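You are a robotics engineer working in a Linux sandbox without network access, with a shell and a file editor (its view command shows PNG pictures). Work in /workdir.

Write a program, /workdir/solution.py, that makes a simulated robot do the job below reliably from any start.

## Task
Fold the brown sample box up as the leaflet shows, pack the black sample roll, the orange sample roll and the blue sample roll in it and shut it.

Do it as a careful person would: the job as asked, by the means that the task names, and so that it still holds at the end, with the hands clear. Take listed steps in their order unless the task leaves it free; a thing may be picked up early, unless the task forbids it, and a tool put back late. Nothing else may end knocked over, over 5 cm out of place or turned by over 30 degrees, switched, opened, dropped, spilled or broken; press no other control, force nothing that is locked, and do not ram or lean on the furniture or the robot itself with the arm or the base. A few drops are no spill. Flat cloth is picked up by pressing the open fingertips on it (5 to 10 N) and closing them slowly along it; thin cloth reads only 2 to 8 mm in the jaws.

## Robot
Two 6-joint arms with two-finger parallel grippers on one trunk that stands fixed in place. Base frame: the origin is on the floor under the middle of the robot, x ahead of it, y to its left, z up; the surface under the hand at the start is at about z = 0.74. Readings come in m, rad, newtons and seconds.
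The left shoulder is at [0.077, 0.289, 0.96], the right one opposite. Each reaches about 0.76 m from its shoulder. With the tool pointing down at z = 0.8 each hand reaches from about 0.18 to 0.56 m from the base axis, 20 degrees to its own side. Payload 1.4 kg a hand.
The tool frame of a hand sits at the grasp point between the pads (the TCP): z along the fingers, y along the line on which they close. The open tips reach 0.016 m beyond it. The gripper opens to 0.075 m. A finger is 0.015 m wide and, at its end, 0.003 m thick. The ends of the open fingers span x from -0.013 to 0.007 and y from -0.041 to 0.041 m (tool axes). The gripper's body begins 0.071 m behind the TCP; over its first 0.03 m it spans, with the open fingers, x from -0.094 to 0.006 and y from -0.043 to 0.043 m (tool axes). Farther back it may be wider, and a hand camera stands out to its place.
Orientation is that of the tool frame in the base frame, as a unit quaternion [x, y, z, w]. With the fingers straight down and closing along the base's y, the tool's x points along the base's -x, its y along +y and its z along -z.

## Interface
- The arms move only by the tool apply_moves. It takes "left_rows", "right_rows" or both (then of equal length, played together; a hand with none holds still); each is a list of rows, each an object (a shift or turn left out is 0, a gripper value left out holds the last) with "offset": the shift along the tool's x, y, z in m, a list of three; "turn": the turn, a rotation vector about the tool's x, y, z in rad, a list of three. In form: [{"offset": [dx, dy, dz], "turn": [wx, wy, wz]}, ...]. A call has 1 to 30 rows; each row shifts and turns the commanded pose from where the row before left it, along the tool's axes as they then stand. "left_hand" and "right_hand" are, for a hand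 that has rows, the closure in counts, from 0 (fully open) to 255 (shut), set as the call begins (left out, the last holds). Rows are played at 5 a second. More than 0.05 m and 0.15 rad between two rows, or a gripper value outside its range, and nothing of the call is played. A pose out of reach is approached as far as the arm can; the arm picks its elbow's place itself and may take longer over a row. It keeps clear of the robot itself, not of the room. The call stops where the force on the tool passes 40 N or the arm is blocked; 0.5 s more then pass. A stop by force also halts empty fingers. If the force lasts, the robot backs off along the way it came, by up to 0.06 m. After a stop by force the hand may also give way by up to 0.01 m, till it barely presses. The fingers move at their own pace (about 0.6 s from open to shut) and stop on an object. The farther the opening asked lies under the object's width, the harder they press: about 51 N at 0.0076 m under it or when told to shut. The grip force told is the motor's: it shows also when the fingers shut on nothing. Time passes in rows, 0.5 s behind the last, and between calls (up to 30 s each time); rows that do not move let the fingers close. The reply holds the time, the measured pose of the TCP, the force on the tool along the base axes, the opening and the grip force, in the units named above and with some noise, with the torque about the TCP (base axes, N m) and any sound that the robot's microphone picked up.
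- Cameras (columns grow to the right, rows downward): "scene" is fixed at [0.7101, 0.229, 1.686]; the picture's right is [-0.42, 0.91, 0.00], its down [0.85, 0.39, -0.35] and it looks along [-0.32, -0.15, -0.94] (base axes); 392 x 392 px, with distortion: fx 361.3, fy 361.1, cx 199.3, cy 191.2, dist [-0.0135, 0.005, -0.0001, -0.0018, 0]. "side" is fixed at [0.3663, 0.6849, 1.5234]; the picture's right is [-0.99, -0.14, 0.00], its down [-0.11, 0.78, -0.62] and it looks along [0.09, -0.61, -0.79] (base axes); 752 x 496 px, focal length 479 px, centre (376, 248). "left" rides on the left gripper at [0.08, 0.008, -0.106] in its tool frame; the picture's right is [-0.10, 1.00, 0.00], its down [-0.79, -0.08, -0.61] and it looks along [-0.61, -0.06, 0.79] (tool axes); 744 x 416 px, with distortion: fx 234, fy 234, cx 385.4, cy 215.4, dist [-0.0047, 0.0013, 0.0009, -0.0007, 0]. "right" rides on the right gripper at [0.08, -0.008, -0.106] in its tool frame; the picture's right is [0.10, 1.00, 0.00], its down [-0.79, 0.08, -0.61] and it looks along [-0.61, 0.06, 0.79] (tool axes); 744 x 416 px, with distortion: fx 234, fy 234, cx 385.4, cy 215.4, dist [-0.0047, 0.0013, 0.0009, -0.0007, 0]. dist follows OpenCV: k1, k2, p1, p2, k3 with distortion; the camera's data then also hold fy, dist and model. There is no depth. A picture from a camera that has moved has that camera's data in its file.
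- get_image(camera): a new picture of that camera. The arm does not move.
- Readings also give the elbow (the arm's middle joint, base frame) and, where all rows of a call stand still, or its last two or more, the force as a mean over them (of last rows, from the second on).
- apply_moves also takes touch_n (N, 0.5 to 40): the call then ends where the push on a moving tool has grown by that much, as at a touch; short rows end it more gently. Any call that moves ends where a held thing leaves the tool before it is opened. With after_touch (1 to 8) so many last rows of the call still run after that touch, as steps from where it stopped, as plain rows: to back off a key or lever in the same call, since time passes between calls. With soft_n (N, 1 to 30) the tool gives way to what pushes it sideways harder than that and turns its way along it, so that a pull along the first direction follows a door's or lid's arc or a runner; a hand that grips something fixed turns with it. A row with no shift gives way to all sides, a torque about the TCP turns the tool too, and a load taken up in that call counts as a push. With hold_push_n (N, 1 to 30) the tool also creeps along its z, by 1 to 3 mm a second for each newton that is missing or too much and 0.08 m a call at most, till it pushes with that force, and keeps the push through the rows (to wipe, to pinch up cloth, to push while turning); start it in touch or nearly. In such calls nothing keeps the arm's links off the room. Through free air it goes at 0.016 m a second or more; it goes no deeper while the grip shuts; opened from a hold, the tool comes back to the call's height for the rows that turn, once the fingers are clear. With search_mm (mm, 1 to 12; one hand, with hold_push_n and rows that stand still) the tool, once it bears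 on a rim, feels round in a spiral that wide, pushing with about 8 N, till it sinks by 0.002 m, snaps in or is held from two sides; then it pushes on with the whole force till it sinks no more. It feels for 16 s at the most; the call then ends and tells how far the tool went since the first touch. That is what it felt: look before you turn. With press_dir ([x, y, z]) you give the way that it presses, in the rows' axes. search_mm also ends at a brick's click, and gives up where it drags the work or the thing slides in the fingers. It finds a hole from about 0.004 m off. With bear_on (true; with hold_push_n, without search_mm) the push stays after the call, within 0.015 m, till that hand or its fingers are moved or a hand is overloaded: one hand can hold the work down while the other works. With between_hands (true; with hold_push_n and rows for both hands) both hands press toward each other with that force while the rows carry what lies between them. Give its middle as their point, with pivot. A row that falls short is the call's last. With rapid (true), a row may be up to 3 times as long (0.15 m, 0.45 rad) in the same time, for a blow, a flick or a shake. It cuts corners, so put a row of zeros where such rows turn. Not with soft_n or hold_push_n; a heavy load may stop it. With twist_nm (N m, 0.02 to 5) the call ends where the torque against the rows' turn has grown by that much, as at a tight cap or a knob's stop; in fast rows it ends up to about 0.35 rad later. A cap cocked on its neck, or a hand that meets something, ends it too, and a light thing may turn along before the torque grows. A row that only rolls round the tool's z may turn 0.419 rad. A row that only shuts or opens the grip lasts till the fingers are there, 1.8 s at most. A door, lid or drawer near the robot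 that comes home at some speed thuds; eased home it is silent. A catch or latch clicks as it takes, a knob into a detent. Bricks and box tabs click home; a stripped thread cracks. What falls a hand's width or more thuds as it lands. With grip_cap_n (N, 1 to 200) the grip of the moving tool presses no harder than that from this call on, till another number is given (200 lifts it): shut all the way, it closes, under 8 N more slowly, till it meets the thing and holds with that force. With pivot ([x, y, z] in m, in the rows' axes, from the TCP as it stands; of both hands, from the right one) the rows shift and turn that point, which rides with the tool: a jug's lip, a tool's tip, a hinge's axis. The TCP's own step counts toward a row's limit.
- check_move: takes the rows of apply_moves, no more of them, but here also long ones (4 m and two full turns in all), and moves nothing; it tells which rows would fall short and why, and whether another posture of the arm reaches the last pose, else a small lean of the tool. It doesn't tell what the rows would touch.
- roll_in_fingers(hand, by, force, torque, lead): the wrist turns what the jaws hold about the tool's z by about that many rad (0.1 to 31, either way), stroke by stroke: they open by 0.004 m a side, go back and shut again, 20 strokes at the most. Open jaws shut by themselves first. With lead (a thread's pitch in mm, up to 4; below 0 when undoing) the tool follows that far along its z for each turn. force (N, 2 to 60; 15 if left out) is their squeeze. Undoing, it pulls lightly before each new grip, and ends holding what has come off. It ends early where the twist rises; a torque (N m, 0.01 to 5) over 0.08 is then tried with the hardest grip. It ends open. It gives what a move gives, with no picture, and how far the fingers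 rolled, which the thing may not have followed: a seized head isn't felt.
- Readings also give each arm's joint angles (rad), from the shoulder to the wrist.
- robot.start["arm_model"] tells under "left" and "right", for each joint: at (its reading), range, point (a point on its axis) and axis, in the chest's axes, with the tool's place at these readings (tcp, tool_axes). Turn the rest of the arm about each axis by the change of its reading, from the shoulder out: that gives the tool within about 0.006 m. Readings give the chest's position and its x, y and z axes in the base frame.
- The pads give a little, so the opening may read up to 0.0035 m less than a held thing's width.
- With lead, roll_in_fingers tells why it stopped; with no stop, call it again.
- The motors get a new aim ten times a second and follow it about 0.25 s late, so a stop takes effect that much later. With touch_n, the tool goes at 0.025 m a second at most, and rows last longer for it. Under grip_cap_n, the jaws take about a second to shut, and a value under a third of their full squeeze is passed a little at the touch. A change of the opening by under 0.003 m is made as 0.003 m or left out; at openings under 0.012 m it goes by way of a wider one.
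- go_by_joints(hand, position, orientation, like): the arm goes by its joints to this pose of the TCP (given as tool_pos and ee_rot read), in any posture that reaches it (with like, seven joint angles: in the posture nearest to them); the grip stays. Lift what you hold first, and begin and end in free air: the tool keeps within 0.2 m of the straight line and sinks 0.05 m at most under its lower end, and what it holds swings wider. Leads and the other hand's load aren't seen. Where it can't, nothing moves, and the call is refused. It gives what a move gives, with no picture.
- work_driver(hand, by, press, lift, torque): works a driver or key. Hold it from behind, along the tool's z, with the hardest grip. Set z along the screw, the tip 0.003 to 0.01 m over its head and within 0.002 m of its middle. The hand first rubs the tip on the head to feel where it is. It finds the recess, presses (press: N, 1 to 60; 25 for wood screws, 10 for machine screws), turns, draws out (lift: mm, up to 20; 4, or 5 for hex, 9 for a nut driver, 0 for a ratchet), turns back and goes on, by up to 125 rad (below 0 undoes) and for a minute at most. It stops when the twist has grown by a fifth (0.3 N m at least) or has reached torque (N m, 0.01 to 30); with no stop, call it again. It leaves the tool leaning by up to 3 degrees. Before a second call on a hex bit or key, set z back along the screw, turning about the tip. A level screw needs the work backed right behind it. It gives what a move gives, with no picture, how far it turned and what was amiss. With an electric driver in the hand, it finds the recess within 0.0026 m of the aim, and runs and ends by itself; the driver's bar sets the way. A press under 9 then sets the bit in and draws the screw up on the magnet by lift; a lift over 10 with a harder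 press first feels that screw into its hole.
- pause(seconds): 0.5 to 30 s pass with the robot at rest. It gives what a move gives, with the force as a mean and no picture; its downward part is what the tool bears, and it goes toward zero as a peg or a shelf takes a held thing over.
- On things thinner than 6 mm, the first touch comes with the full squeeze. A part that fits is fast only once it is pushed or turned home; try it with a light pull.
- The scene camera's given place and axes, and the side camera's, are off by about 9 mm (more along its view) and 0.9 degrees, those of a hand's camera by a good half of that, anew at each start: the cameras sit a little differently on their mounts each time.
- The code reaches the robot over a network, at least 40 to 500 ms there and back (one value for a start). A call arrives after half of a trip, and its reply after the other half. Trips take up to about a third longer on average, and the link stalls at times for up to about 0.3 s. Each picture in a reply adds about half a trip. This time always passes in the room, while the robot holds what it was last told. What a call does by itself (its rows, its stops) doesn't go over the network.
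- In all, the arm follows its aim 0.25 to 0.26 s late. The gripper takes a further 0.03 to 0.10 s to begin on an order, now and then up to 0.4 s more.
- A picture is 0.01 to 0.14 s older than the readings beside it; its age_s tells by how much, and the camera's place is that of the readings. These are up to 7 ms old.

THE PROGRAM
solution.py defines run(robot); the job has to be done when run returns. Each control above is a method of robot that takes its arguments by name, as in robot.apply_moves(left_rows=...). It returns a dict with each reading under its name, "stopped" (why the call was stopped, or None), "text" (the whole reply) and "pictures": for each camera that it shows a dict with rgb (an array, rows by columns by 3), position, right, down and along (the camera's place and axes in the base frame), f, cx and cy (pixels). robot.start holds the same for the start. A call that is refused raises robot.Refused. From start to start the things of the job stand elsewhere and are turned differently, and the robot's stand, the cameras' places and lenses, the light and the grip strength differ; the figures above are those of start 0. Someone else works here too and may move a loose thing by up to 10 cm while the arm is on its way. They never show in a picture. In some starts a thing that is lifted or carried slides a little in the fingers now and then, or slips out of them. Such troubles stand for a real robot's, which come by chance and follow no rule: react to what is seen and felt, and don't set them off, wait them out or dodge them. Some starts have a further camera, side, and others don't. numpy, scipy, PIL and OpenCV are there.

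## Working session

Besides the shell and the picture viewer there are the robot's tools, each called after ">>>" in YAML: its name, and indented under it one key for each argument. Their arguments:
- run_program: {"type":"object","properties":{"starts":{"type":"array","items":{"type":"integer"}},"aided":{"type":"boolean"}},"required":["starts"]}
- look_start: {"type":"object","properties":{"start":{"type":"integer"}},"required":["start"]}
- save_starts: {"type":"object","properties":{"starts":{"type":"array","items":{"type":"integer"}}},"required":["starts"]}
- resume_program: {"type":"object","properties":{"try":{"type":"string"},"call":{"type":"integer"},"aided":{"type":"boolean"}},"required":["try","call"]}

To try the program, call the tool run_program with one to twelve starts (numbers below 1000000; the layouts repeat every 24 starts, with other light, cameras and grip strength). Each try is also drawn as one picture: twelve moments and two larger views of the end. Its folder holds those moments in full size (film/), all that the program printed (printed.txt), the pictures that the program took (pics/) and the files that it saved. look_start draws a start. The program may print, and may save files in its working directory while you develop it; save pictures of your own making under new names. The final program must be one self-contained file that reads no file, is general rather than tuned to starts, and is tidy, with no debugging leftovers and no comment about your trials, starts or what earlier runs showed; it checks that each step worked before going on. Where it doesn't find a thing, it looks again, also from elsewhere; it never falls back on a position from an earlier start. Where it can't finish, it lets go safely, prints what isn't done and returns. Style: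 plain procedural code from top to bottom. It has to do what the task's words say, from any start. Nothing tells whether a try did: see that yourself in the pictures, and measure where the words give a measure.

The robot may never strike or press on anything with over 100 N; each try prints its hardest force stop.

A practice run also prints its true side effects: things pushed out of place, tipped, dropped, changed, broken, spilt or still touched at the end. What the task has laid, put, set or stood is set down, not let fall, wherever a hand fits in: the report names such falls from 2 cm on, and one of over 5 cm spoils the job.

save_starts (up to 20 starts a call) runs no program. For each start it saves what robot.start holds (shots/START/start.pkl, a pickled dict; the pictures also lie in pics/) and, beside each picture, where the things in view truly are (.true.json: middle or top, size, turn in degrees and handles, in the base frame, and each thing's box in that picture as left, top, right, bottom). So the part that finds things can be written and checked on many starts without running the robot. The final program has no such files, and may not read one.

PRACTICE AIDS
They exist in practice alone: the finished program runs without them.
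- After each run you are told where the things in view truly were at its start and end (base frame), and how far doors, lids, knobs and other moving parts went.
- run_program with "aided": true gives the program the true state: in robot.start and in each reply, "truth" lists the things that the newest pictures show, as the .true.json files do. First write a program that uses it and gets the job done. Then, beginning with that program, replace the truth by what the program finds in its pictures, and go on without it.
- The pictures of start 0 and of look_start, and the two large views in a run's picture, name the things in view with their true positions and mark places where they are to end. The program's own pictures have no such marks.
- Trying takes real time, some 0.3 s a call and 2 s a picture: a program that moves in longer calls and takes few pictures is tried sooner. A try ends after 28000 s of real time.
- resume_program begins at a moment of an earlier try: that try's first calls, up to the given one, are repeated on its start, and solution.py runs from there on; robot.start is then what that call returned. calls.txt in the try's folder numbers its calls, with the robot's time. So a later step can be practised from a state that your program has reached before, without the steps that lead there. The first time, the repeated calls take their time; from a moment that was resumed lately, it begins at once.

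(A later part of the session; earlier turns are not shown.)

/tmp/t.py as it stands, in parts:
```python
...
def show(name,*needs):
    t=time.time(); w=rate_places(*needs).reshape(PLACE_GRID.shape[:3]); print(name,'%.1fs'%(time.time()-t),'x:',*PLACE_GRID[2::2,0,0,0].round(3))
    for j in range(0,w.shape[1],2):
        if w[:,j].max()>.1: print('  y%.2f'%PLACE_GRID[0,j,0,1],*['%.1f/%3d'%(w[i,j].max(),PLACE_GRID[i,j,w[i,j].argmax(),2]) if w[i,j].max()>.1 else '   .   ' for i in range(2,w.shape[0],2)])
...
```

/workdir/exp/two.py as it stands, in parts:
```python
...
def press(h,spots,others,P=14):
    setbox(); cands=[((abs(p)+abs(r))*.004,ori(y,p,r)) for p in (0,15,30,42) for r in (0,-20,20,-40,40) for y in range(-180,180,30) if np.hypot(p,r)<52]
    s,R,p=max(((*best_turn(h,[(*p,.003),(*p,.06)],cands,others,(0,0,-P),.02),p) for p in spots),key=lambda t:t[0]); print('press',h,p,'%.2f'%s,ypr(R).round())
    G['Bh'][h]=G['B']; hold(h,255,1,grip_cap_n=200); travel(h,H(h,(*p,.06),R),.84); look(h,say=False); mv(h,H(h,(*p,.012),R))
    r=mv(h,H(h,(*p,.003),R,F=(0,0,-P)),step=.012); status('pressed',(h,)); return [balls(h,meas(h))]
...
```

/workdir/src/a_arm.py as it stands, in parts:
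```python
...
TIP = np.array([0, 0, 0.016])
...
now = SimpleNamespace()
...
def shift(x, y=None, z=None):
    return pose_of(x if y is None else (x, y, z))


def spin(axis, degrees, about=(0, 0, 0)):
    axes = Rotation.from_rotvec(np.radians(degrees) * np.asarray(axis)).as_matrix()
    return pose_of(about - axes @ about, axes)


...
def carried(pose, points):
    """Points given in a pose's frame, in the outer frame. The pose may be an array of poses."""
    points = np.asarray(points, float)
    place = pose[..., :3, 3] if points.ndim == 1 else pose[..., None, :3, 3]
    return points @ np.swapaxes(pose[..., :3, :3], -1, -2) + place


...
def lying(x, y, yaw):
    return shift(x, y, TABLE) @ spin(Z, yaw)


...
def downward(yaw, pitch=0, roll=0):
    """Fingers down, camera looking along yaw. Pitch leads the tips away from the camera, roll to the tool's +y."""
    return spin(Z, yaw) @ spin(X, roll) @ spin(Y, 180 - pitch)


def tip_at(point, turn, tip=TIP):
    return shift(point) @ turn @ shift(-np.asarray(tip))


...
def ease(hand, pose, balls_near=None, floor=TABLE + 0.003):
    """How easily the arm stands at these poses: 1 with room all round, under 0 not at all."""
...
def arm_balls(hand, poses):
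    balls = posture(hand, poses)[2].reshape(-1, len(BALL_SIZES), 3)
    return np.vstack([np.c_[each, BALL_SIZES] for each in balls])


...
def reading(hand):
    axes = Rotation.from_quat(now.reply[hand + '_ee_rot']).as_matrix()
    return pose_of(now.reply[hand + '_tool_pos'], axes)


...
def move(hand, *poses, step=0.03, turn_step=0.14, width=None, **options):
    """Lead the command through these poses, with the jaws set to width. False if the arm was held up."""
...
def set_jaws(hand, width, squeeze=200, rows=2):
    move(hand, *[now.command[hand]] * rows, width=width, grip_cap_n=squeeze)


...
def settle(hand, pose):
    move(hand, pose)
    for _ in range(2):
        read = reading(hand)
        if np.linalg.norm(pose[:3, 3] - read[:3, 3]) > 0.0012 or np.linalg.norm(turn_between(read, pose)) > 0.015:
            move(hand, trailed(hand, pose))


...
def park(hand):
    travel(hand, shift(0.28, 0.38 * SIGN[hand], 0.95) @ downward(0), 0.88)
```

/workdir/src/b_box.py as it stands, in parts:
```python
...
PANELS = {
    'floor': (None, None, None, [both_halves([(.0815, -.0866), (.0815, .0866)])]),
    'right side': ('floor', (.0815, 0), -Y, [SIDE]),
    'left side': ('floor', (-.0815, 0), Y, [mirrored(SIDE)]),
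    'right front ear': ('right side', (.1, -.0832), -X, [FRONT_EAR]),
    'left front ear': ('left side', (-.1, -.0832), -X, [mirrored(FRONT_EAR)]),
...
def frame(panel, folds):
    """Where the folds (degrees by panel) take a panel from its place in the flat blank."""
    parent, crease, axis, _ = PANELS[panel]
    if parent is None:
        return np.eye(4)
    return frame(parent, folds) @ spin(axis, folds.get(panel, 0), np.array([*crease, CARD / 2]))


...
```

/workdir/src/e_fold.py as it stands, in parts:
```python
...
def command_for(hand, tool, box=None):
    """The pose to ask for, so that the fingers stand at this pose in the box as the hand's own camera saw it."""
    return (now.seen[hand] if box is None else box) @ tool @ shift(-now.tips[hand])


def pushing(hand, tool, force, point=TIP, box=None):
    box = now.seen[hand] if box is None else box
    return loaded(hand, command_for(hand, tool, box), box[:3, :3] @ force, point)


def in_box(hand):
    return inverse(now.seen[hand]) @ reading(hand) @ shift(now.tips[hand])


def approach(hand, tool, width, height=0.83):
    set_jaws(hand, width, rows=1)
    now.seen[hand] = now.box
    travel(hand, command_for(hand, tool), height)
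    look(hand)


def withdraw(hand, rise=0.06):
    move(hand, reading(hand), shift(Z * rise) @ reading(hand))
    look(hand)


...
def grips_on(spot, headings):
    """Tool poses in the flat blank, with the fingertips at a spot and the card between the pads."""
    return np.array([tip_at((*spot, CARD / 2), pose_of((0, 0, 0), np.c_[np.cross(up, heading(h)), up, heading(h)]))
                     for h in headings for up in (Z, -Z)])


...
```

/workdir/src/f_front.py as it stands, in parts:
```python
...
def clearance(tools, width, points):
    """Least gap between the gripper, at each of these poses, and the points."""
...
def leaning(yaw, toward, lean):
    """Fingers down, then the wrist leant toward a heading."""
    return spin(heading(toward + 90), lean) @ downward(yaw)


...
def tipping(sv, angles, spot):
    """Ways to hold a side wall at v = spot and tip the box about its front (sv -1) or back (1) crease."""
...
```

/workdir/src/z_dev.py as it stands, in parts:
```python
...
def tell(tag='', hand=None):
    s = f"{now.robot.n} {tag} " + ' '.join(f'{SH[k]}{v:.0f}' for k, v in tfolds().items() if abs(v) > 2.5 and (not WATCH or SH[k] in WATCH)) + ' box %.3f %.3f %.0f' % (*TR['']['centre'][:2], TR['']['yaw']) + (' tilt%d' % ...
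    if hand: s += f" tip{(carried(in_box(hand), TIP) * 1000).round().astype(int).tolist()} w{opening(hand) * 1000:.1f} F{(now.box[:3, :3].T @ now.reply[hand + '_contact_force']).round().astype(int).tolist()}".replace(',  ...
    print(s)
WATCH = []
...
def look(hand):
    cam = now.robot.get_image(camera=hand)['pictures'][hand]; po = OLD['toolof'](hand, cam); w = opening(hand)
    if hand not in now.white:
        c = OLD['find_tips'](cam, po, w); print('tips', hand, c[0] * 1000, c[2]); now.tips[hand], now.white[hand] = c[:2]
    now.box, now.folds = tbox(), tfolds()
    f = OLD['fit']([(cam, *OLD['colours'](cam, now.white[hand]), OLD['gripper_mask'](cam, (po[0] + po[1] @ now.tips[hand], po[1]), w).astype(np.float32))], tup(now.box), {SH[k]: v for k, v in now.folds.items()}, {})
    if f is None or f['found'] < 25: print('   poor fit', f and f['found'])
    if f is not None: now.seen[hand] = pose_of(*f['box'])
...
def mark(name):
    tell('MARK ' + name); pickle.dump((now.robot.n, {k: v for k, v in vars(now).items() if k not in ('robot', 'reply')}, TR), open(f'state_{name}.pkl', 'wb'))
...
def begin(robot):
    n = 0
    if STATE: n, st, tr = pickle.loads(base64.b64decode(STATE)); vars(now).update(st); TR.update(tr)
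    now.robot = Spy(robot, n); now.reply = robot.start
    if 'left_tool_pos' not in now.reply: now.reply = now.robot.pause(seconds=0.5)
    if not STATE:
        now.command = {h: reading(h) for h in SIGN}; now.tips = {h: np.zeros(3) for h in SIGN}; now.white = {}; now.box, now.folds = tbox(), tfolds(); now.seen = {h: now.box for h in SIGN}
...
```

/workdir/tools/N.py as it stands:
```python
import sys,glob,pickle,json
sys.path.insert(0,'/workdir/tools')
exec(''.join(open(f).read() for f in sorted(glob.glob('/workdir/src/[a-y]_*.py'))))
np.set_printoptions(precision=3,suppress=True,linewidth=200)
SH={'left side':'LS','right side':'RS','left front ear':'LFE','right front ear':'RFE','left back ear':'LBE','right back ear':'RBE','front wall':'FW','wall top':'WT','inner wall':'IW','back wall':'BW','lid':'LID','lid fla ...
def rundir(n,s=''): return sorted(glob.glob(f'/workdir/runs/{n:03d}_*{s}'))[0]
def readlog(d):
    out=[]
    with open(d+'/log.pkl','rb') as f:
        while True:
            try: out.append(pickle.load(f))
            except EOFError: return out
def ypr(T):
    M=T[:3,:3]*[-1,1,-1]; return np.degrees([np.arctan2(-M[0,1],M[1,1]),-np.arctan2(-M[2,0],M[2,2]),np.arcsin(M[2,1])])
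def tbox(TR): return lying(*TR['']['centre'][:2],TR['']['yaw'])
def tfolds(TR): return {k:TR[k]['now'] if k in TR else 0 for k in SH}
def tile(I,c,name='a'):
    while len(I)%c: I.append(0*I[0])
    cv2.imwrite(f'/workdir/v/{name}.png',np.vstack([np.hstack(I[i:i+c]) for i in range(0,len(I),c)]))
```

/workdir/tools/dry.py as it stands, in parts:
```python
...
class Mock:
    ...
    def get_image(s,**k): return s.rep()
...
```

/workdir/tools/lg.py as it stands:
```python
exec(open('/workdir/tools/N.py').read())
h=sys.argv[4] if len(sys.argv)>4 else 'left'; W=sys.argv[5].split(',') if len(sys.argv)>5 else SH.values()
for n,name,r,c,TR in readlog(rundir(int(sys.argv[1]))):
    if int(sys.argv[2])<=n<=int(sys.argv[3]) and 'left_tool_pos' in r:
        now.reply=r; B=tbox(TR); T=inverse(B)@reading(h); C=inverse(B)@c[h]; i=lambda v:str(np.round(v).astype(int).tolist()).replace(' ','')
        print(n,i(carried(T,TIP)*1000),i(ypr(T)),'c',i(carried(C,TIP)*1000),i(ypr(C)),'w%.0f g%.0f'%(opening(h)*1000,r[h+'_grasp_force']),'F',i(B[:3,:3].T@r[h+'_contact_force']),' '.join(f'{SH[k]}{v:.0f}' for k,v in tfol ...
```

>>> resume_program:
  try: "052_start16"
  call: 349
  aided: true

```text
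start 16: the program ran to its end; ended at 595 s after 24 calls; force stops 0; side effects: none; picture: runs/054_start16/film.png
truly, at the start (base frame, m): brown sample box middle [0.401, 0.112, 0.741], turned 2.0 degrees; black sample roll middle [0.259, -0.205, 0.752], turned -180.0 degrees; brown sample box inside top [0.401, 0.114, 0.743], turned 2.0 degrees; orange sample roll middle [0.545, -0.114, 0.752], turned 149.0 degrees; blue sample roll middle [0.496, -0.197, 0.752], turned -14.0 degrees; brown sample box left side middle [0.301, 0.109, 0.741], turned to 0.0 degrees (shut 90.0, open 0.0); brown sample box left front ear middle [0.305, 0.003, 0.741], turned to 0.0 degrees (shut 90.0, open 0.0); brown sample box left back ear middle [0.298, 0.214, 0.741], turned to 0.0 degrees (shut 90.0, open 0.0); brown sample box front wall middle [0.405, 0.007, 0.741], turned to -0.0 degrees (shut 90.0, open 0.0); brown sample box inner wall middle [0.406, -0.038, 0.741], turned to 0.0 degrees (shut 90.0, open 0.0); brown sample box wall top middle [0.406, -0.016, 0.741], turned to 0.0 degrees (shut 90.0, open 0.0); brown sample box back wall middle [0.398, 0.218, 0.741], turned to -0.0 degrees (shut 90.0, open 0.0); brown sample box right side middle [0.502, 0.116, 0.741], turned to 0.0 degrees (shut 90.0, open 0.0); brown sample box right front ear middle [0.505, 0.009, 0.741], turned to 0.0 degrees (shut 90.0, open 0.0); brown sample box left lid wing middle [0.303, 0.318, 0.741], turned to 0.0 degrees (shut 90.0, open 0.0); brown sample box right back ear middle [0.498, 0.221, 0.741], turned to 0.0 degrees (shut 90.0, open 0.0)
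truly, at the end (base frame, m): brown sample box middle [0.394, 0.167, 0.742], turned -5.0 degrees; black sample roll middle [0.259, -0.205, 0.752], turned -180.0 degrees; brown sample box inside top [0.394, 0.168, 0.743], turned -5.0 degrees; orange sample roll middle [0.545, -0.114, 0.752], turned 149.0 degrees; blue sample roll middle [0.496, -0.197, 0.752], turned -14.0 degrees; brown sample box inner wall middle [0.386, 0.076, 0.783], turned to 65.7 degrees (shut 90.0, open 0.0); brown sample box wall top middle [0.384, 0.058, 0.775], turned to 47.6 degrees (shut 90.0, open 0.0); brown sample box front wall middle [0.385, 0.069, 0.757], turned to 52.1 degrees (shut 90.0, open 0.0); brown sample box left back ear middle [0.339, 0.262, 0.763], turned to 71.3 degrees (shut 90.0, open 0.0); brown sample box right front ear middle [0.446, 0.077, 0.763], turned to 86.0 degrees (shut 90.0, open 0.0); brown sample box left front ear middle [0.326, 0.086, 0.763], turned to 81.7 degrees (shut 90.0, open 0.0); brown sample box left side middle [0.311, 0.174, 0.761], turned to 83.3 degrees (shut 90.0, open 0.0); brown sample box back wall middle [0.404, 0.272, 0.741], turned to -0.0 degrees (shut 90.0, open 0.0); brown sample box right side middle [0.477, 0.159, 0.761], turned to 83.4 degrees (shut 90.0, open 0.0); brown sample box right back ear middle [0.466, 0.252, 0.762], turned to 66.5 degrees (shut 90.0, open 0.0); brown sample box left lid wing middle [0.322, 0.383, 0.742], turned to 0.5 degrees (shut 90.0, open 0.0)
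truly, parts that move: brown sample box left side turns from 90 (shut) to 0 (open) degrees: 0 at the start, 0 to 91.6 on the way, 83.3 at the end; brown sample box left front ear turns from 90 (shut) to 0 (open) degrees: 0 at the start, 0 to 109.2 on the way, 81.7 at the end; brown sample box left back ear turns from 90 (shut) to 0 (open) degrees: 0 at the start, 0 to 71.4 on the way, 71.3 at the end; brown sample box front wall turns from 90 (shut) to 0 (open) degrees: -0 at the start, -0 to 91.7 on the way, 52.1 at the end; brown sample box inner wall turns from 90 (shut) to 0 (open) degrees: 0 at the start, 0 to 111.6 on the way, 65.7 at the end; brown sample box wall top turns from 90 (shut) to 0 (open) degrees: 0 at the start, 0 to 94.4 on the way, 47.6 at the end; brown sample box back wall turns from 90 (shut) to 0 (open) degrees: -0 at the start, -0.2 to 0.8 on the way, -0 at the end; brown sample box right side turns from 90 (shut) to 0 (open) degrees: 0 at the start, 0 to 89.5 on the way, 83.4 at the end
LS88 RS88 LFE90 RFE90 FW90 WT69 IW111 box 0.394 0.161 -5
press 7 -0.32217156900185456
   | 357  left hand out of reach, approached as far as the arm can: row 3 (row 3: the arm would meet the other arm; short by 0.028 m and 0.0 rad)
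   | 358  left hand out of reach, approached as far as the arm can: row 1 (row 1: the arm would meet the other arm; short by 0.03 m and 0.105 rad)
   | 360  left hand out of reach, approached as far as the arm can: row 1 (row 1: the arm would meet the other arm; short by 0.027 m and 0.087 rad)
   | 361  left hand out of reach, approached as far as the arm can: row 1 (row 1: the arm would meet the other arm; short by 0.027 m and 0.087 rad)
   | 362  left hand out of reach, approached as far as the arm can: row 1 (row 1: the arm would meet the other arm; short by 0.029 m and 0.087 rad)
   | 363  left hand out of reach, approached as far as the arm can: row 1 (row 1: the arm would meet the other arm; short by 0.007 m and 0.017 rad)
363   push 5 LS88 RS88 LFE90 RFE90 FW90 WT68 IW112 box 0.394 0.161 -5 tip[-74,72,88] w0.0 F[0,0,-1]
   | 364  left hand out of reach, approached as far as the arm can: row 1 (row 1: the arm would meet the other arm; short by 0.008 m and 0.017 rad)
364   push 12 LS88 RS88 LFE90 RFE90 FW90 WT68 IW112 box 0.394 0.161 -5 tip[-74,72,88] w0.0 F[1,0,-1]
   | 365  left hand out of reach, approached as far as the arm can: row 1 (row 1: the arm would meet the other arm; short by 0.008 m and 0.017 rad)
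365   push 20 LS88 RS88 LFE90 RFE90 FW90 WT68 IW112 box 0.394 0.161 -5 tip[-74,72,88] w0.0 F[0,0,-1]
   | 366  left hand out of reach, approached as far as the arm can: row 1 (row 1: the arm would meet the other arm; short by 0.006 m and 0.017 rad)
366   push 28 LS88 RS88 LFE90 RFE90 FW90 WT68 IW112 box 0.394 0.161 -5 tip[-74,71,88] w0.0 F[-1,0,1]
   | 367  left hand out of reach, approached as far as the arm can: row 1 (row 1: the arm would meet the other arm; short by 0.009 m and 0.017 rad)
367   push 35 LS88 RS88 LFE90 RFE90 FW90 WT68 IW112 box 0.394 0.161 -5 tip[-74,71,88] w0.0 F[0,0,0]
   | 369  left hand out of reach, approached as far as the arm can: row 2 (row 2: the arm would meet the other arm; short by 0.02 m and 0.0 rad)
370 after LS88 RS88 LFE90 RFE90 FW90 WT68 IW112 box 0.394 0.161 -5 tip[-10,-84,27] w8.4 F[1,0,2]
371 open LS87 RS87 LFE89 RFE89 FW85 WT61 IW82 box 0.394 0.158 -5 tip[-10,-83,26] w40.3 F[0,0,0]
373 up LS83 RS83 LFE82 RFE86 FW52 WT48 IW66 box 0.394 0.167 -5 tip[13,-87,78] w40.3 F[-3,-4,-1]
```

```bash
cd /workdir; head -8 runs/054_start16/printed.txt; python3 tools/lg.py 54 349 357 right FW,WT,IW;  python3 tools/lg.py 54 349 357 left FW; python3 - <<'E'
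exec(open('tools/N.py').read())
L=readlog(rundir(54)); TR=L[-1][4]
for k,t in TR.items(): print(k,{a:b for a,b in t.items() if a not in('name','box')})
E
```

```text
349 start LS88 RS88 LFE90 RFE90 FW91 WT69 IW111 box 0.404 0.157 -6 tip[0,-87,25] w8.4 F[-2,-5,6]
352 let go LS88 RS88 LFE90 RFE90 FW91 WT68 IW112 box 0.404 0.157 -6 tip[0,-87,25] w8.4 F[-3,-5,5]
355 aside LS88 RS88 LFE90 RFE90 FW90 WT69 IW111 box 0.394 0.161 -5 tip[-9,-83,27] w9.0 F[2,3,3]
356 aside LS88 RS88 LFE90 RFE90 FW90 WT69 IW111 box 0.394 0.161 -5 tip[-9,-84,27] w8.4 F[2,-1,2]
356 MARK aside LS88 RS88 LFE90 RFE90 FW90 WT69 IW111 box 0.394 0.161 -5
press 7 -0.32217156900185456
   | 357  left hand out of reach, approached as far as the arm can: row 3 (row 3: the arm would meet the other arm; short by 0.028 m and 0.0 rad)
   | 358  left hand out of reach, approached as far as the arm can: row 1 (row 1: the arm would meet the other arm; short by 0.03 m and 0.105 rad)
349 [6,-71,29] [1,17,1] c [2,-73,8] [2,17,-1] w8 g60 F [-2,-5,6] FW91 WT69 IW111 e0.88 
350 [6,-71,29] [1,17,1] c [2,-73,8] [2,17,-1] w8 g60 F [-2,-6,5] FW91 WT69 IW111 e0.88 
351 [6,-71,29] [1,17,1] c [2,-73,8] [2,17,-1] w8 g60 F [-3,-5,5] FW91 WT68 IW112 e0.88 
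353 [7,-71,29] [1,17,1] c [2,-73,8] [2,17,-1] w8 g60 F [-1,-5,5] FW91 WT68 IW112 e0.88 
354 [7,-70,29] [1,17,1] c [2,-73,8] [2,17,-1] w9 g15 F [1,0,7] FW91 WT68 IW111 e0.88 
355 [8,-70,33] [1,43,2] c [-2,-74,22] [1,41,1] w9 g16 F [2,3,3] FW90 WT69 IW111 e1.00 
356 [8,-70,33] [0,43,2] c [-2,-74,22] [1,41,1] w8 g60 F [2,-1,2] FW90 WT69 IW111 e1.00 
357 [7,-70,33] [1,43,2] c [-2,-74,22] [1,41,1] w8 g60 F [1,0,2] FW90 WT69 IW111 e1.00 
349 [-82,40,17] [-89,27,3] c [-106,49,3] [-88,25,-1] w2 g60 F [-1,-1,9] FW91 e1.00 
350 [-94,43,8] [-89,26,0] c [-106,49,3] [-88,25,-1] w40 g0 F [0,-2,2] FW91 e1.00 
351 [-86,68,66] [-89,26,2] c [-85,67,70] [-89,27,3] w40 g0 F [0,-1,-2] FW91 e1.00 
353 [-85,68,66] [-89,26,2] c [-85,67,70] [-89,27,3] w0 g45 F [0,0,0] FW91 e1.00 
354 [-85,68,66] [-89,26,2] c [-85,67,70] [-89,27,3] w0 g45 F [0,0,0] FW91 e1.00 
355 [-73,67,66] [-90,26,2] c [-74,65,70] [-90,27,3] w0 g45 F [0,-1,0] FW90 e1.00 
356 [-73,67,66] [-90,26,2] c [-74,65,70] [-90,27,3] w0 g45 F [0,0,-2] FW90 e1.00 
357 [-73,68,90] [-90,26,2] c [-73,67,146] [-90,26,2] w0 g46 F [3,1,-1] FW90 e1.00 
 {'centre': [0.394, 0.167, 0.742], 'size': [0.163, 0.173, 0.003], 'yaw': -5.0, 'tilt': 0, 'foot_top_z': [0.74, 0.743]}
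black sample roll {'centre': [0.259, -0.205, 0.752], 'size': [0.052, 0.051, 0.025], 'yaw': -180.0, 'tilt': 0, 'foot_top_z': [0.74, 0.765]}
inside {'top': [0.394, 0.168, 0.743], 'size': [0.136, 0.136], 'yaw': -5.0}
orange sample roll {'centre': [0.545, -0.114, 0.752], 'size': [0.052, 0.051, 0.025], 'yaw': 149.0, 'tilt': 0, 'foot_top_z': [0.74, 0.765]}
blue sample roll {'centre': [0.496, -0.197, 0.752], 'size': [0.052, 0.051, 0.025], 'yaw': -14.0, 'tilt': 0, 'foot_top_z': [0.74, 0.765]}
left side {'centre': [0.311, 0.174, 0.761], 'moves': 'turns', 'axis': [0.09, 1.0, 0.0], 'pivot': [0.313, 0.174, 0.742], 'now': 83.3, 'shut_open': [90.0, 0.0]}
left front ear {'centre': [0.326, 0.086, 0.763], 'handles': [[0.343, 0.082, 0.757]], 'moves': 'turns', 'axis': [-0.12, 0.01, 0.99], 'pivot': [0.303, 0.092, 0.761], 'now': 81.7, 'shut_open': [90.0, 0.0]}
left back ear {'centre': [0.339, 0.262, 0.763], 'handles': [[0.356, 0.266, 0.757]], 'moves': 'turns', 'axis': [0.12, -0.01, -0.99], 'pivot': [0.318, 0.257, 0.761], 'now': 71.3, 'shut_open': [90.0, 0.0]}
front wall {'centre': [0.385, 0.069, 0.757], 'moves': 'turns', 'axis': [-1.0, 0.09, 0.0], 'pivot': [0.386, 0.08, 0.741], 'now': 52.1, 'shut_open': [90.0, 0.0]}
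inner wall {'centre': [0.386, 0.076, 0.783], 'handles': [[0.386, 0.086, 0.786]], 'moves': 'turns', 'axis': [-1.0, 0.09, 0.0], 'pivot': [0.384, 0.058, 0.778], 'now': 65.7, 'shut_open': [90.0, 0.0]}
wall top {'centre': [0.384, 0.058, 0.775], 'moves': 'turns', 'axis': [-1.0, 0.09, 0.0], 'pivot': [0.384, 0.057, 0.771], 'now': 47.6, 'shut_open': [90.0, 0.0]}
back wall {'centre': [0.404, 0.272, 0.741], 'moves': 'turns', 'axis': [1.0, -0.09, 0.0], 'pivot': [0.402, 0.253, 0.742], 'now': -0.0, 'shut_open': [90.0, 0.0]}
right side {'centre': [0.477, 0.159, 0.761], 'moves': 'turns', 'axis': [-0.09, -1.0, 0.0], 'pivot': [0.475, 0.159, 0.742], 'now': 83.4, 'shut_open': [90.0, 0.0]}
right front ear {'centre': [0.446, 0.077, 0.763], 'handles': [[0.428, 0.077, 0.761]], 'moves': 'turns', 'axis': [-0.11, 0.01, -0.99], 'pivot': [0.47, 0.076, 0.761], 'now': 86.0, 'shut_open': [90.0, 0.0]}
left lid wing {'centre': [0.322, 0.383, 0.742], 'handles': [[0.316, 0.392, 0.742]], 'moves': 'turns', 'axis': [0.09, 1.0, 0.0], 'pivot': [0.336, 0.379, 0.741], 'now': 0.5, 'shut_open': [90.0, 0.0]}
right back ear {'centre': [0.466, 0.252, 0.762], 'handles': [[0.452, 0.26, 0.76]], 'moves': 'turns', 'axis': [0.11, -0.01, 0.99], 'pivot': [0.485, 0.242, 0.761], 'now': 66.5, 'shut_open': [90.0, 0.0]}
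lid {'centre': [0.425, 0.371, 0.742], 'moves': 'turns', 'axis': [1.0, -0.09, 0.0], 'pivot': [0.417, 0.289, 0.742], 'now': -0.0, 'shut_open': [90.0, 0.0]}
lid flap {'centre': [0.435, 0.468, 0.742], 'handles': [[0.435, 0.476, 0.741]], 'moves': 'turns', 'axis': [1.0, -0.1, 0.0], 'pivot': [0.433, 0.454, 0.742], 'now': 0.0, 'shut_open': [90.0, 0.0]}
right lid wing {'centre': [0.516, 0.366, 0.742], 'handles': [[0.525, 0.373, 0.742]], 'moves': 'turns', 'axis': [-0.1, -1.0, 0.0], 'pivot': [0.502, 0.364, 0.741], 'now': 0.2, 'shut_open': [90.0, 0.0]}
```

```bash
cd /workdir; cat > /tmp/p.py <<'E'
exec(open('/workdir/tools/N.py').read())
L=readlog(rundir(54)); n,name,r,c,TR=[e for e in L if e[0]==356][0]
now.reply=r; B=tbox(TR); R=reading('right'); near=arm_balls('right',R)
res=[]
for u in (0.03,0.045,0.06,0.07):
  for lean in (0,10,20,30):
    for toward in range(0,360,45):
      for yaw in range(0,360,30):
        t=tip_at((u,-0.082,0.041),leaning(yaw,toward,lean)); w=B@np.stack([shift(Z*z)@t for z in (0,.04,-.02)])
        res.append((round(ease('left',w,near).min(),2),round(ease('left',w).min(),2),u,lean,toward,yaw))
res.sort(reverse=True)
for x in res[:25]: print(x)
print([x for x in res if x[3]<=10][:8])
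E
python3 /tmp/p.py
```

```text
(np.float64(0.31), np.float64(0.62), 0.07, 20, 45, 90)
(np.float64(0.19), np.float64(0.19), 0.06, 30, 45, 90)
(np.float64(0.17), np.float64(0.27), 0.07, 20, 45, 60)
(np.float64(0.15), np.float64(1.0), 0.07, 30, 90, 330)
(np.float64(0.15), np.float64(0.15), 0.07, 10, 0, 60)
(np.float64(0.12), np.float64(0.25), 0.07, 10, 45, 300)
(np.float64(0.1), np.float64(0.13), 0.07, 10, 315, 60)
(np.float64(0.08), np.float64(0.84), 0.07, 10, 45, 60)
(np.float64(0.08), np.float64(0.08), 0.07, 20, 45, 270)
(np.float64(-0.0), np.float64(0.89), 0.07, 30, 90, 90)
(np.float64(0.0), np.float64(0.76), 0.06, 20, 45, 90)
(np.float64(-0.01), np.float64(-0.01), 0.07, 30, 45, 90)
(np.float64(-0.03), np.float64(0.41), 0.07, 10, 0, 90)
(np.float64(-0.04), np.float64(0.35), 0.06, 10, 0, 60)
(np.float64(-0.1), np.float64(0.47), 0.06, 20, 45, 60)
(np.float64(-0.11), np.float64(0.55), 0.07, 10, 45, 90)
(np.float64(-0.11), np.float64(-0.11), 0.06, 20, 45, 300)
(np.float64(-0.13), np.float64(0.98), 0.06, 10, 45, 60)
(np.float64(-0.14), np.float64(0.31), 0.06, 20, 45, 270)
(np.float64(-0.15), np.float64(1.0), 0.07, 30, 90, 300)
(np.float64(-0.15), np.float64(1.0), 0.06, 30, 90, 330)
(np.float64(-0.15), np.float64(0.43), 0.045, 30, 45, 90)
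(np.float64(-0.19), np.float64(0.66), 0.07, 10, 45, 270)
(np.float64(-0.19), np.float64(0.17), 0.07, 20, 270, 60)
(np.float64(-0.2), np.float64(0.48), 0.06, 10, 45, 300)
[(np.float64(0.15), np.float64(0.15), 0.07, 10, 0, 60), (np.float64(0.12), np.float64(0.25), 0.07, 10, 45, 300), (np.float64(0.1), np.float64(0.13), 0.07, 10, 315, 60), (np.float64(0.08), np.float64(0.84), 0.07, 10, 45, 60), (np.float64(-0.03), np.float64(0.41), 0.07, 10, 0, 90), (np.float64(-0.04), np.float64(0.35), 0.06, 10, 0, 60), (np.float64(-0.11), np.float64(0.55), 0.07, 10, 45, 90), (np.float64(-0.13), np.float64(0.98), 0.06, 10, 45, 60)]
```

```bash
cd /workdir; cat > exp/f3.py <<'E'
def run(robot):
    begin(robot); WATCH[:]='LS RS LFE RFE FW WT IW'.split()
    park('left')
    p=carried(in_box('right'),TIP)
    set_jaws('right',0,14)
    move('right',command_for('right',tip_at((p[0]-0.02,p[1],0.012),downward(0,38)))); tell('aside','right')
    for g in (8,4,14):
        set_jaws('right',0,g,6); tell(f'grip {g}','right')
    tool=tip_at((0.066,-0.082,0.041),leaning(90,45,20)); now.box=tbox()
    approach('left',shift(0,0.04,0.05)@tool,0,0.8)
    settle('left',command_for('left',shift(0.02*Z)@tool)); look('left'); tell('above','left'); mark('above')
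    for push in (5,10,15,20,25,30,35):
        move('left',pushing('left',tool,-push*Z),step=0.008); tell(f'  push {push}','left')
    now.robot.get_image(camera='right'); now.robot.get_image(camera='left')
    withdraw('left'); tell('after','right')
    set_jaws('right',0.04); tell('open','right'); park('left'); withdraw('right'); tell('up','right')
E
./mk f3 54 aside 353
```

```text
resume 054_start16 353
```

>>> resume_program:
  try: "054_start16"
  call: 353
  aided: true

```text
start 16: the program ran to its end; ended at 617 s after 28 calls; force stops 0; side effects: none; picture: runs/055_start16/film.png
truly, at the start (base frame, m): brown sample box middle [0.401, 0.112, 0.741], turned 2.0 degrees; black sample roll middle [0.259, -0.205, 0.752], turned -180.0 degrees; brown sample box inside top [0.401, 0.114, 0.743], turned 2.0 degrees; orange sample roll middle [0.545, -0.114, 0.752], turned 149.0 degrees; blue sample roll middle [0.496, -0.197, 0.752], turned -14.0 degrees; brown sample box left side middle [0.301, 0.109, 0.741], turned to 0.0 degrees (shut 90.0, open 0.0); brown sample box left front ear middle [0.305, 0.003, 0.741], turned to 0.0 degrees (shut 90.0, open 0.0); brown sample box left back ear middle [0.298, 0.214, 0.741], turned to 0.0 degrees (shut 90.0, open 0.0); brown sample box front wall middle [0.405, 0.007, 0.741], turned to -0.0 degrees (shut 90.0, open 0.0); brown sample box inner wall middle [0.406, -0.038, 0.741], turned to 0.0 degrees (shut 90.0, open 0.0); brown sample box wall top middle [0.406, -0.016, 0.741], turned to 0.0 degrees (shut 90.0, open 0.0); brown sample box back wall middle [0.398, 0.218, 0.741], turned to -0.0 degrees (shut 90.0, open 0.0); brown sample box right side middle [0.502, 0.116, 0.741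], turned to 0.0 degrees (shut 90.0, open 0.0); brown sample box right front ear middle [0.505, 0.009, 0.741], turned to 0.0 degrees (shut 90.0, open 0.0); brown sample box left lid wing middle [0.303, 0.318, 0.741], turned to 0.0 degrees (shut 90.0, open 0.0); brown sample box right back ear middle [0.498, 0.221, 0.741], turned to 0.0 degrees (shut 90.0, open 0.0)
truly, at the end (base frame, m): brown sample box middle [0.398, 0.162, 0.742], turned -6.0 degrees; black sample roll middle [0.259, -0.205, 0.752], turned -180.0 degrees; brown sample box inside top [0.398, 0.163, 0.743], turned -6.0 degrees; orange sample roll middle [0.545, -0.114, 0.752], turned 149.0 degrees; blue sample roll middle [0.496, -0.197, 0.752], turned -14.0 degrees; brown sample box wall top middle [0.389, 0.078, 0.78], turned to 84.8 degrees (shut 90.0, open 0.0); brown sample box inner wall middle [0.39, 0.082, 0.761], turned to 94.0 degrees (shut 90.0, open 0.0); brown sample box front wall middle [0.389, 0.075, 0.761], turned to 89.2 degrees (shut 90.0, open 0.0); brown sample box right side middle [0.479, 0.154, 0.761], turned to 88.6 degrees (shut 90.0, open 0.0); brown sample box left side middle [0.316, 0.17, 0.761], turned to 88.6 degrees (shut 90.0, open 0.0); brown sample box right back ear middle [0.468, 0.247, 0.761], turned to 66.5 degrees (shut 90.0, open 0.0); brown sample box left back ear middle [0.345, 0.257, 0.761], turned to 71.3 degrees (shut 90.0, open 0.0); brown sample box back wall middle [0.408, 0.267, 0.742], turned to -0.0 degrees (shut 90.0, open 0.0); brown sample box lid middle [0.418, 0.367, 0.741], turned to 0.0 degrees (shut 90.0, open 0.0); leaflet middle [0.774, 0.072, 0.873], turned -91.0 degrees; brown sample box right lid wing middle [0.509, 0.361, 0.742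], turned to 0.2 degrees (shut 90.0, open 0.0)
truly, parts that move: brown sample box left side turns from 90 (shut) to 0 (open) degrees: 0 at the start, 0 to 88.6 on the way, 88.6 at the end; brown sample box left front ear turns from 90 (shut) to 0 (open) degrees: 0 at the start, 0 to 90 on the way, 89.5 at the end; brown sample box left back ear turns from 90 (shut) to 0 (open) degrees: 0 at the start, 0 to 71.3 on the way, 71.3 at the end; brown sample box front wall turns from 90 (shut) to 0 (open) degrees: -0 at the start, -0 to 90.6 on the way, 89.2 at the end; brown sample box inner wall turns from 90 (shut) to 0 (open) degrees: 0 at the start, 0 to 111.6 on the way, 94 at the end; brown sample box wall top turns from 90 (shut) to 0 (open) degrees: 0 at the start, 0 to 86.4 on the way, 84.8 at the end; brown sample box back wall turns from 90 (shut) to 0 (open) degrees: -0 at the start, -0.2 to 0.1 on the way, -0 at the end; brown sample box right side turns from 90 (shut) to 0 (open) degrees: 0 at the start, 0 to 88.6 on the way, 88.6 at the end
356 aside LS88 RS88 LFE90 RFE90 FW90 WT69 IW111 box 0.398 0.161 -6 tip[-6,-83,27] w9.0 F[4,5,2]
357 grip 8 LS88 RS88 LFE90 RFE90 FW90 WT69 IW111 box 0.398 0.161 -6 tip[-7,-83,27] w9.3 F[2,1,3]
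358 grip 4 LS88 RS88 LFE90 RFE90 FW90 WT69 IW111 box 0.398 0.161 -6 tip[-7,-83,27] w9.3 F[1,1,4]
359 grip 14 LS88 RS88 LFE90 RFE90 FW90 WT69 IW111 box 0.398 0.161 -6 tip[-7,-83,27] w9.0 F[2,0,3]
366 above LS88 RS88 LFE90 RFE90 FW90 WT69 IW111 box 0.397 0.162 -6 tip[69,-84,65] w0.0 F[2,0,1]
366 MARK above LS88 RS88 LFE90 RFE90 FW90 WT69 IW111 box 0.397 0.162 -6
367   push 5 LS88 RS88 LFE90 RFE90 FW90 WT69 IW111 box 0.397 0.162 -6 tip[67,-79,48] w0.0 F[-4,0,7]
368   push 10 LS88 RS88 LFE90 RFE90 FW90 WT72 IW109 box 0.397 0.162 -6 tip[68,-78,47] w0.0 F[3,0,13]
369   push 15 LS88 RS88 LFE90 RFE90 FW90 WT75 IW106 box 0.397 0.161 -6 tip[67,-78,45] w0.0 F[-2,1,16]
   | 370  heard: click, click
370   push 20 LS88 RS88 LFE90 RFE90 FW90 WT81 IW100 box 0.397 0.161 -6 tip[67,-78,43] w0.0 F[1,1,20]
371   push 25 LS88 RS88 LFE90 RFE90 FW90 WT81 IW100 box 0.397 0.161 -6 tip[67,-78,42] w0.0 F[-1,0,26]
372   push 30 LS88 RS88 LFE90 RFE90 FW90 WT82 IW99 box 0.397 0.161 -6 tip[63,-77,37] w0.0 F[-2,1,28]
373   push 35 LS88 RS88 LFE90 RFE90 FW90 WT86 IW95 box 0.397 0.161 -6 tip[63,-76,34] w0.0 F[-1,0,31]
377 after LS89 RS89 LFE90 RFE90 FW89 WT86 IW94 box 0.398 0.162 -6 tip[-5,-84,27] w9.3 F[0,0,-1]
378 open LS89 RS89 LFE90 RFE90 FW89 WT85 IW94 box 0.398 0.162 -6 tip[-6,-84,27] w40.3 F[0,-1,0]
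   | 379  left hand out of reach, approached as far as the arm can: row 1 (row 1: joint 4 at its end (1 is at the shoulder); short by 0.04 m and 0.0 rad)
381 up LS89 RS89 LFE90 RFE90 FW89 WT85 IW94 box 0.398 0.162 -6 tip[21,-79,93] w40.3 F[0,-1,-1]
```

```bash
cd /workdir
cat /tmp/t.py
```

```text
exec(open('/workdir/tools/N.py').read())
import time
now.folds={k:0 for k in PANELS}; now.folds.update({'left side':82,'right side':82,'left front ear':80,'right front ear':80,'left back ear':80,'right back ear':80}); now.box=lying(.4,.1,0)
room=lambda b:np.ones(b.shape[:-2])
def show(name,*needs):
    t=time.time(); w=rate_places(*needs).reshape(PLACE_GRID.shape[:3]); print(name,'%.1fs'%(time.time()-t),'x:',*PLACE_GRID[2::2,0,0,0].round(3))
    for j in range(0,w.shape[1],2):
        if w[:,j].max()>.1: print('  y%.2f'%PLACE_GRID[0,j,0,1],*['%.1f/%3d'%(w[i,j].max(),PLACE_GRID[i,j,w[i,j].argmax(),2]) if w[i,j].max()>.1 else '   .   ' for i in range(2,w.shape[0],2)])
def why(hand,box,way):
    for T in box@way:
        a,sp,b=posture(hand,T); hull=carried(T,HULL); w=carried(T,WRIST)
        print(a.round(2),'spare%.3f'%sp,'hullz%.3f wz%.3f hx%.3f wx%.3f'%(hull[:,2].min()-TABLE,w[2]-TABLE,hull[:,0].min(),w[0]),'e%.2f'%ease(hand,T))
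```

```bash
cd /workdir; cat > /tmp/w.py <<'E'
exec(open('/tmp/t.py').read())
def face(panel,folds,step=.002):
    o=np.array(PANELS[panel][3][0],np.float32); g=np.stack(np.meshgrid(np.arange(o[:,0].min(),o[:,0].max(),step),np.arange(o[:,1].min(),o[:,1].max(),step)),-1).reshape(-1,2)
    g=np.array([p for p in g if cv2.pointPolygonTest(o*1000,tuple(float(x)*1000 for x in p),False)>=0])
    return carried(frame(panel,folds),np.vstack([np.c_[g,np.full(len(g),z)] for z in (0,.003)]))
if __name__=='__main__':
  P=np.vstack([face(k,{}) for k in ('lid','lid flap')])
  for slant in (0,15,30,45,60,90):
   for r in (.014,.018):
    for vv in (.255,.24):
      out=[]
      for g in grips_on((.077+r,vv),[-90-slant]):
        c=[clearance((frame('right lid wing',{'right lid wing':a})@g)[None],.003,P)[0] for a in range(90,176,5)]
        out.append(90+5*(np.cumprod(np.array(c)>0).sum()-1))
      print(slant,r,vv,out)
E
python3 /tmp/w.py
```

```text
0 0.014 0.255 [np.int64(85), np.int64(100)]
0 0.014 0.24 [np.int64(85), np.int64(100)]
0 0.018 0.255 [np.int64(85), np.int64(110)]
0 0.018 0.24 [np.int64(85), np.int64(105)]
15 0.014 0.255 [np.int64(85), np.int64(130)]
15 0.014 0.24 [np.int64(85), np.int64(130)]
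15 0.018 0.255 [np.int64(85), np.int64(135)]
15 0.018 0.24 [np.int64(85), np.int64(130)]
30 0.014 0.255 [np.int64(85), np.int64(145)]
30 0.014 0.24 [np.int64(85), np.int64(135)]
30 0.018 0.255 [np.int64(85), np.int64(145)]
30 0.018 0.24 [np.int64(85), np.int64(135)]
45 0.014 0.255 [np.int64(120), np.int64(145)]
45 0.014 0.24 [np.int64(115), np.int64(145)]
45 0.018 0.255 [np.int64(130), np.int64(145)]
45 0.018 0.24 [np.int64(125), np.int64(145)]
60 0.014 0.255 [np.int64(145), np.int64(150)]
60 0.014 0.24 [np.int64(145), np.int64(150)]
60 0.018 0.255 [np.int64(145), np.int64(150)]
60 0.018 0.24 [np.int64(145), np.int64(150)]
90 0.014 0.255 [np.int64(150), np.int64(150)]
90 0.014 0.24 [np.int64(150), np.int64(150)]
90 0.018 0.255 [np.int64(155), np.int64(155)]
90 0.018 0.24 [np.int64(155), np.int64(155)]
```

```bash
cd /workdir; cat > /tmp/w2.py <<'E'
exec(open('/tmp/t.py').read())
now.folds.update({'left side':89,'right side':89})
def wing_ways(wing,b,slants=(35,45,55)):
    su=np.sign(PANELS[wing][1][0]); ways=[]
    for s in slants:
      for g in grips_on((su*.093,.255),[-90-su*s]):
        if s<55 and g[0,0]*su>0: continue
        T=[frame(wing,{'back wall':b,wing:a})@g for a in (0,40,80,120,150)]
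        ways.append([T[0]@shift(-.05*Z),*T,T[2]@shift(-.05*Z)])
    return np.array(ways)
if __name__=='__main__':
  print(grips_on((.093,.255),[-120])[:,:3,0])
  for b in (40,55,75):
    show(f'wings {b}',('left',wing_ways('right lid wing',b)),('left',wing_ways('left lid wing',b)))
  show('tip side',('left',tipping(1,np.arange(0,81,20),.05)))
  tips=np.array([spin(-X,a,np.array([0,.0866,0])) for a in (0,30,60,80)])
  ways=np.array([[t@shift(-.05*Z),*(tips@t)] for p in (0,20,-20) for y in (0,180) for t in [tip_at((0,-.083,.015),downward(y,p))]])
  show('tip front L',('left',ways)); show('tip front R',('right',ways))
E
python3 /tmp/w2.py
```

```text
[[ 0.866 -0.5    0.   ]
 [-0.866  0.5    0.   ]]
wings 40 0.4s x: 0.365 0.39 0.415 0.44 0.465 0.49 0.515 0.54
wings 55 0.2s x: 0.365 0.39 0.415 0.44 0.465 0.49 0.515 0.54
  y0.13    .       .       .       .       .       .       .    0.2/ 75
  y0.18    .       .       .       .       .       .       .    0.3/ 75
  y0.23    .       .       .       .       .       .       .    0.3/ 75
wings 75 0.2s x: 0.365 0.39 0.415 0.44 0.465 0.49 0.515 0.54
tip side 0.9s x: 0.365 0.39 0.415 0.44 0.465 0.49 0.515 0.54
  y0.03 0.5/ -5 0.6/-15 0.6/-15 0.6/-15 0.5/-15 0.4/-15 0.4/-10 0.2/-20
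  y0.08 0.6/  0 0.6/-10 0.6/-10 0.6/-10 0.6/-10 0.6/-10 0.5/-10 0.4/-15
  y0.13 0.6/  0 0.6/-30 0.6/-30 0.6/  0 0.6/  0 0.5/  0 0.5/  0 0.5/ -5
  y0.18 0.5/-20 0.6/-25 0.6/ 10 0.6/ 10 0.6/  5 0.6/  5 0.5/  5 0.5/  5
  y0.23 0.6/-15 0.6/-15 0.6/-15 0.6/ 15 0.6/ 15 0.6/ 15 0.6/ 10 0.5/ 10
  y0.28 0.6/-10 0.6/-10 0.6/ -5 0.6/ 25 0.6/ 20 0.6/ 20 0.5/ 20 0.5/ 15
  y0.33 0.6/ -5 0.6/  0 0.6/  0 0.6/  5 0.6/ 30 0.6/ 25 0.6/ 25 0.5/ 20
  y0.38 0.5/  0 0.6/  5 0.6/ 10 0.6/ 10 0.6/ 35 0.6/ 35 0.6/ 30 0.5/ 30
tip front L 0.2s x: 0.365 0.39 0.415 0.44 0.465 0.49 0.515 0.54
  y0.03 0.5/  5 0.6/  0 0.6/  0 0.6/  0 0.6/ -5 0.5/-10 0.2/-15    .   
  y0.08 0.5/  5 0.6/  5 0.6/  5 0.6/  5 0.6/  5 0.5/  0 0.4/ -5 0.2/-10
  y0.13 0.4/ 10 0.6/ 15 0.6/ 15 0.6/ 15 0.6/ 15 0.6/ 10 0.5/ 10 0.4/  0
  y0.18 0.3/ 15 0.5/ 20 0.6/ 20 0.6/ 25 0.6/ 20 0.6/ 20 0.6/ 20 0.5/ 10
  y0.23 0.2/ 10 0.4/ 25 0.6/ 30 0.6/ 30 0.6/ 30 0.6/ 25 0.6/ 25 0.6/ 20
  y0.28    .    0.2/ 20 0.5/ 35 0.6/ 40 0.6/ 35 0.6/ 35 0.6/ 30 0.6/ 30
  y0.33    .    0.2/ 25 0.4/ 40 0.5/ 40 0.6/ 45 0.6/ 40 0.6/ 40 0.6/ 35
  y0.38    .    0.1/ 30 0.3/ 50 0.5/ 45 0.6/ 50 0.6/ 45 0.6/ 45 0.6/ 40
tip front R 0.2s x: 0.365 0.39 0.415 0.44 0.465 0.49 0.515 0.54
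  y0.03    .       .       .    0.1/ 50 0.3/ 55    .       .       .   
```

```bash
cd /workdir; cat > /tmp/w3.py <<'E'
exec(open('/tmp/w2.py').read().split("if __name__")[0])
for w in ('right lid wing','left lid wing'):
  print(w); why('left',lying(.4,.1,0),wing_ways(w,55)[0])
for b in (40,55,75,90):
  for w in ('right lid wing','left lid wing'):
    for h in ('left','right'):
      show(f'{h} {w} {b}',(h,wing_ways(w,b,(25,35,45,60))))
E
python3 /tmp/w3.py
```

```text
right lid wing
[-0.13  1.4   0.24  2.25  1.17 -0.49] spare-0.131 hullz0.163 wz0.275 hx0.507 wx0.662 e-3.37
[-0.09  1.45  0.24  2.2   1.14 -0.46] spare-0.095 hullz0.129 wz0.241 hx0.478 wx0.634 e-2.47
[ 0.05  1.31  0.24  2.04  1.38 -0.83] spare-0.053 hullz0.173 wz0.299 hx0.465 wx0.597 e-1.85
[ 0.16  0.78  1.05  1.41  1.55 -1.27] spare0.042 hullz0.195 wz0.330 hx0.445 wx0.504 e0.26
[ 0.17  0.25  1.91  0.68  1.56 -1.83] spare0.170 hullz0.186 wz0.319 hx0.360 wx0.399 e0.58
[ 0.03  0.04  2.34  0.23  1.35 -2.36] spare0.258 hullz0.165 wz0.286 hx0.317 wx0.341 e-1.16
[ 0.16  0.84  0.75  1.65  1.55 -1.27] spare0.017 hullz0.244 wz0.379 hx0.450 wx0.509 e-0.56
left lid wing
[-0.79 -0.63  2.78  0.88  0.74  2.6 ] spare0.364 hullz0.163 wz0.275 hx0.134 wx0.138 e-1.97
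[-0.47 -0.59  2.94  0.37  0.82  3.03] spare0.403 hullz0.129 wz0.241 hx0.163 wx0.166 e-3.41
[ 0.19 -0.6   2.71  0.55  1.49 -2.09] spare0.345 hullz0.173 wz0.299 hx0.173 wx0.203 e-0.26
[ 0.3  -0.08  2.21  0.91  1.59 -1.42] spare0.230 hullz0.195 wz0.330 hx0.253 wx0.296 e1.00
[ 0.16  0.41  1.69  1.32  1.46 -0.99] spare0.130 hullz0.186 wz0.319 hx0.306 wx0.401 e0.56
[ 0.02  0.72  1.37  1.58  1.32 -0.73] spare0.080 hullz0.165 wz0.286 hx0.314 wx0.459 e-0.33
[ 0.3  -0.14  2.06  1.12  1.59 -1.41] spare0.200 hullz0.244 wz0.379 hx0.248 wx0.291 e1.00
left right lid wing 40 0.4s x: 0.365 0.39 0.415 0.44 0.465 0.49 0.515 0.54
  y0.03    .    0.1/ 30 0.3/ 35 0.5/ 40 0.5/ 45 0.6/ 45 0.6/ 45 0.6/ 45
  y0.08    .       .       .    0.3/ 45 0.4/ 45 0.5/ 50 0.6/ 50 0.6/ 50
  y0.13    .       .       .    0.1/ 45 0.3/ 50 0.5/ 55 0.6/ 55 0.6/ 60
  y0.18    .       .       .       .    0.1/ 55 0.2/ 55 0.6/ 60 0.6/ 65
  y0.23    .       .       .       .       .    0.1/ 60 0.2/ 65 0.5/ 65
  y0.28    .       .       .       .       .       .    0.1/ 65 0.4/ 70
  y0.33    .       .       .       .       .       .       .    0.1/ 75
right right lid wing 40 0.2s x: 0.365 0.39 0.415 0.44 0.465 0.49 0.515 0.54
left left lid wing 40 0.5s x: 0.365 0.39 0.415 0.44 0.465 0.49 0.515 0.54
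right left lid wing 40 0.3s x: 0.365 0.39 0.415 0.44 0.465 0.49 0.515 0.54
left right lid wing 55 0.2s x: 0.365 0.39 0.415 0.44 0.465 0.49 0.515 0.54
  y0.03 0.1/ 30 0.4/ 35 0.6/ 45 0.6/ 45 0.6/ 45 0.6/ 50 0.6/ 50 0.6/ 55
  y0.08    .    0.3/ 40 0.5/ 45 0.6/ 50 0.6/ 50 0.6/ 55 0.6/ 55 0.6/ 55
  y0.13    .    0.1/ 45 0.4/ 50 0.6/ 55 0.6/ 60 0.6/ 60 0.6/ 60 0.6/ 60
  y0.18    .       .    0.3/ 55 0.5/ 60 0.6/ 65 0.6/ 65 0.6/ 65 0.6/ 65
  y0.23    .       .    0.1/ 60 0.4/ 65 0.6/ 70 0.6/ 70 0.6/ 70 0.6/ 70
  y0.28    .       .       .    0.2/ 70 0.5/ 75 0.6/ 75 0.6/ 75 0.6/ 75
  y0.33    .       .       .    0.1/ 75 0.2/ 75 0.2/ 75 0.2/ 75 0.2/ 75
right right lid wing 55 0.2s x: 0.365 0.39 0.415 0.44 0.465 0.49 0.515 0.54
left left lid wing 55 0.2s x: 0.365 0.39 0.415 0.44 0.465 0.49 0.515 0.54
  y0.08    .       .       .       .       .       .       .    0.1/ 75
  y0.13    .       .       .       .       .       .       .    0.2/ 75
  y0.18    .       .       .       .       .       .       .    0.3/ 75
  y0.23    .       .       .       .       .       .       .    0.3/ 75
  y0.28    .       .       .       .       .       .       .    0.3/ 75
  y0.33    .       .       .       .       .       .       .    0.3/ 75
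  y0.38    .       .       .       .       .       .       .    0.3/ 75
right left lid wing 55 0.2s x: 0.365 0.39 0.415 0.44 0.465 0.49 0.515 0.54
left right lid wing 75 0.2s x: 0.365 0.39 0.415 0.44 0.465 0.49 0.515 0.54
  y0.03 0.1/ 75    .       .       .       .       .       .       .   
  y0.08 0.2/ 75    .       .       .       .       .       .       .   
  y0.13 0.2/ 75    .       .       .       .       .       .       .   
  y0.18 0.2/ 75    .       .       .       .       .       .       .   
  y0.23 0.1/ 75    .       .       .       .       .       .       .   
right right lid wing 75 0.2s x: 0.365 0.39 0.415 0.44 0.465 0.49 0.515 0.54
left left lid wing 75 0.2s x: 0.365 0.39 0.415 0.44 0.465 0.49 0.515 0.54
  y0.28    .       .       .       .       .    0.1/ 55    .       .   
  y0.33    .       .       .       .    0.1/ 65 0.1/ 60    .       .   
  y0.38    .       .       .       .    0.2/ 70 0.1/ 65    .       .   
right left lid wing 75 0.3s x: 0.365 0.39 0.415 0.44 0.465 0.49 0.515 0.54
left right lid wing 90 0.2s x: 0.365 0.39 0.415 0.44 0.465 0.49 0.515 0.54
right right lid wing 90 0.2s x: 0.365 0.39 0.415 0.44 0.465 0.49 0.515 0.54
left left lid wing 90 0.2s x: 0.365 0.39 0.415 0.44 0.465 0.49 0.515 0.54
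right left lid wing 90 0.2s x: 0.365 0.39 0.415 0.44 0.465 0.49 0.515 0.54
```

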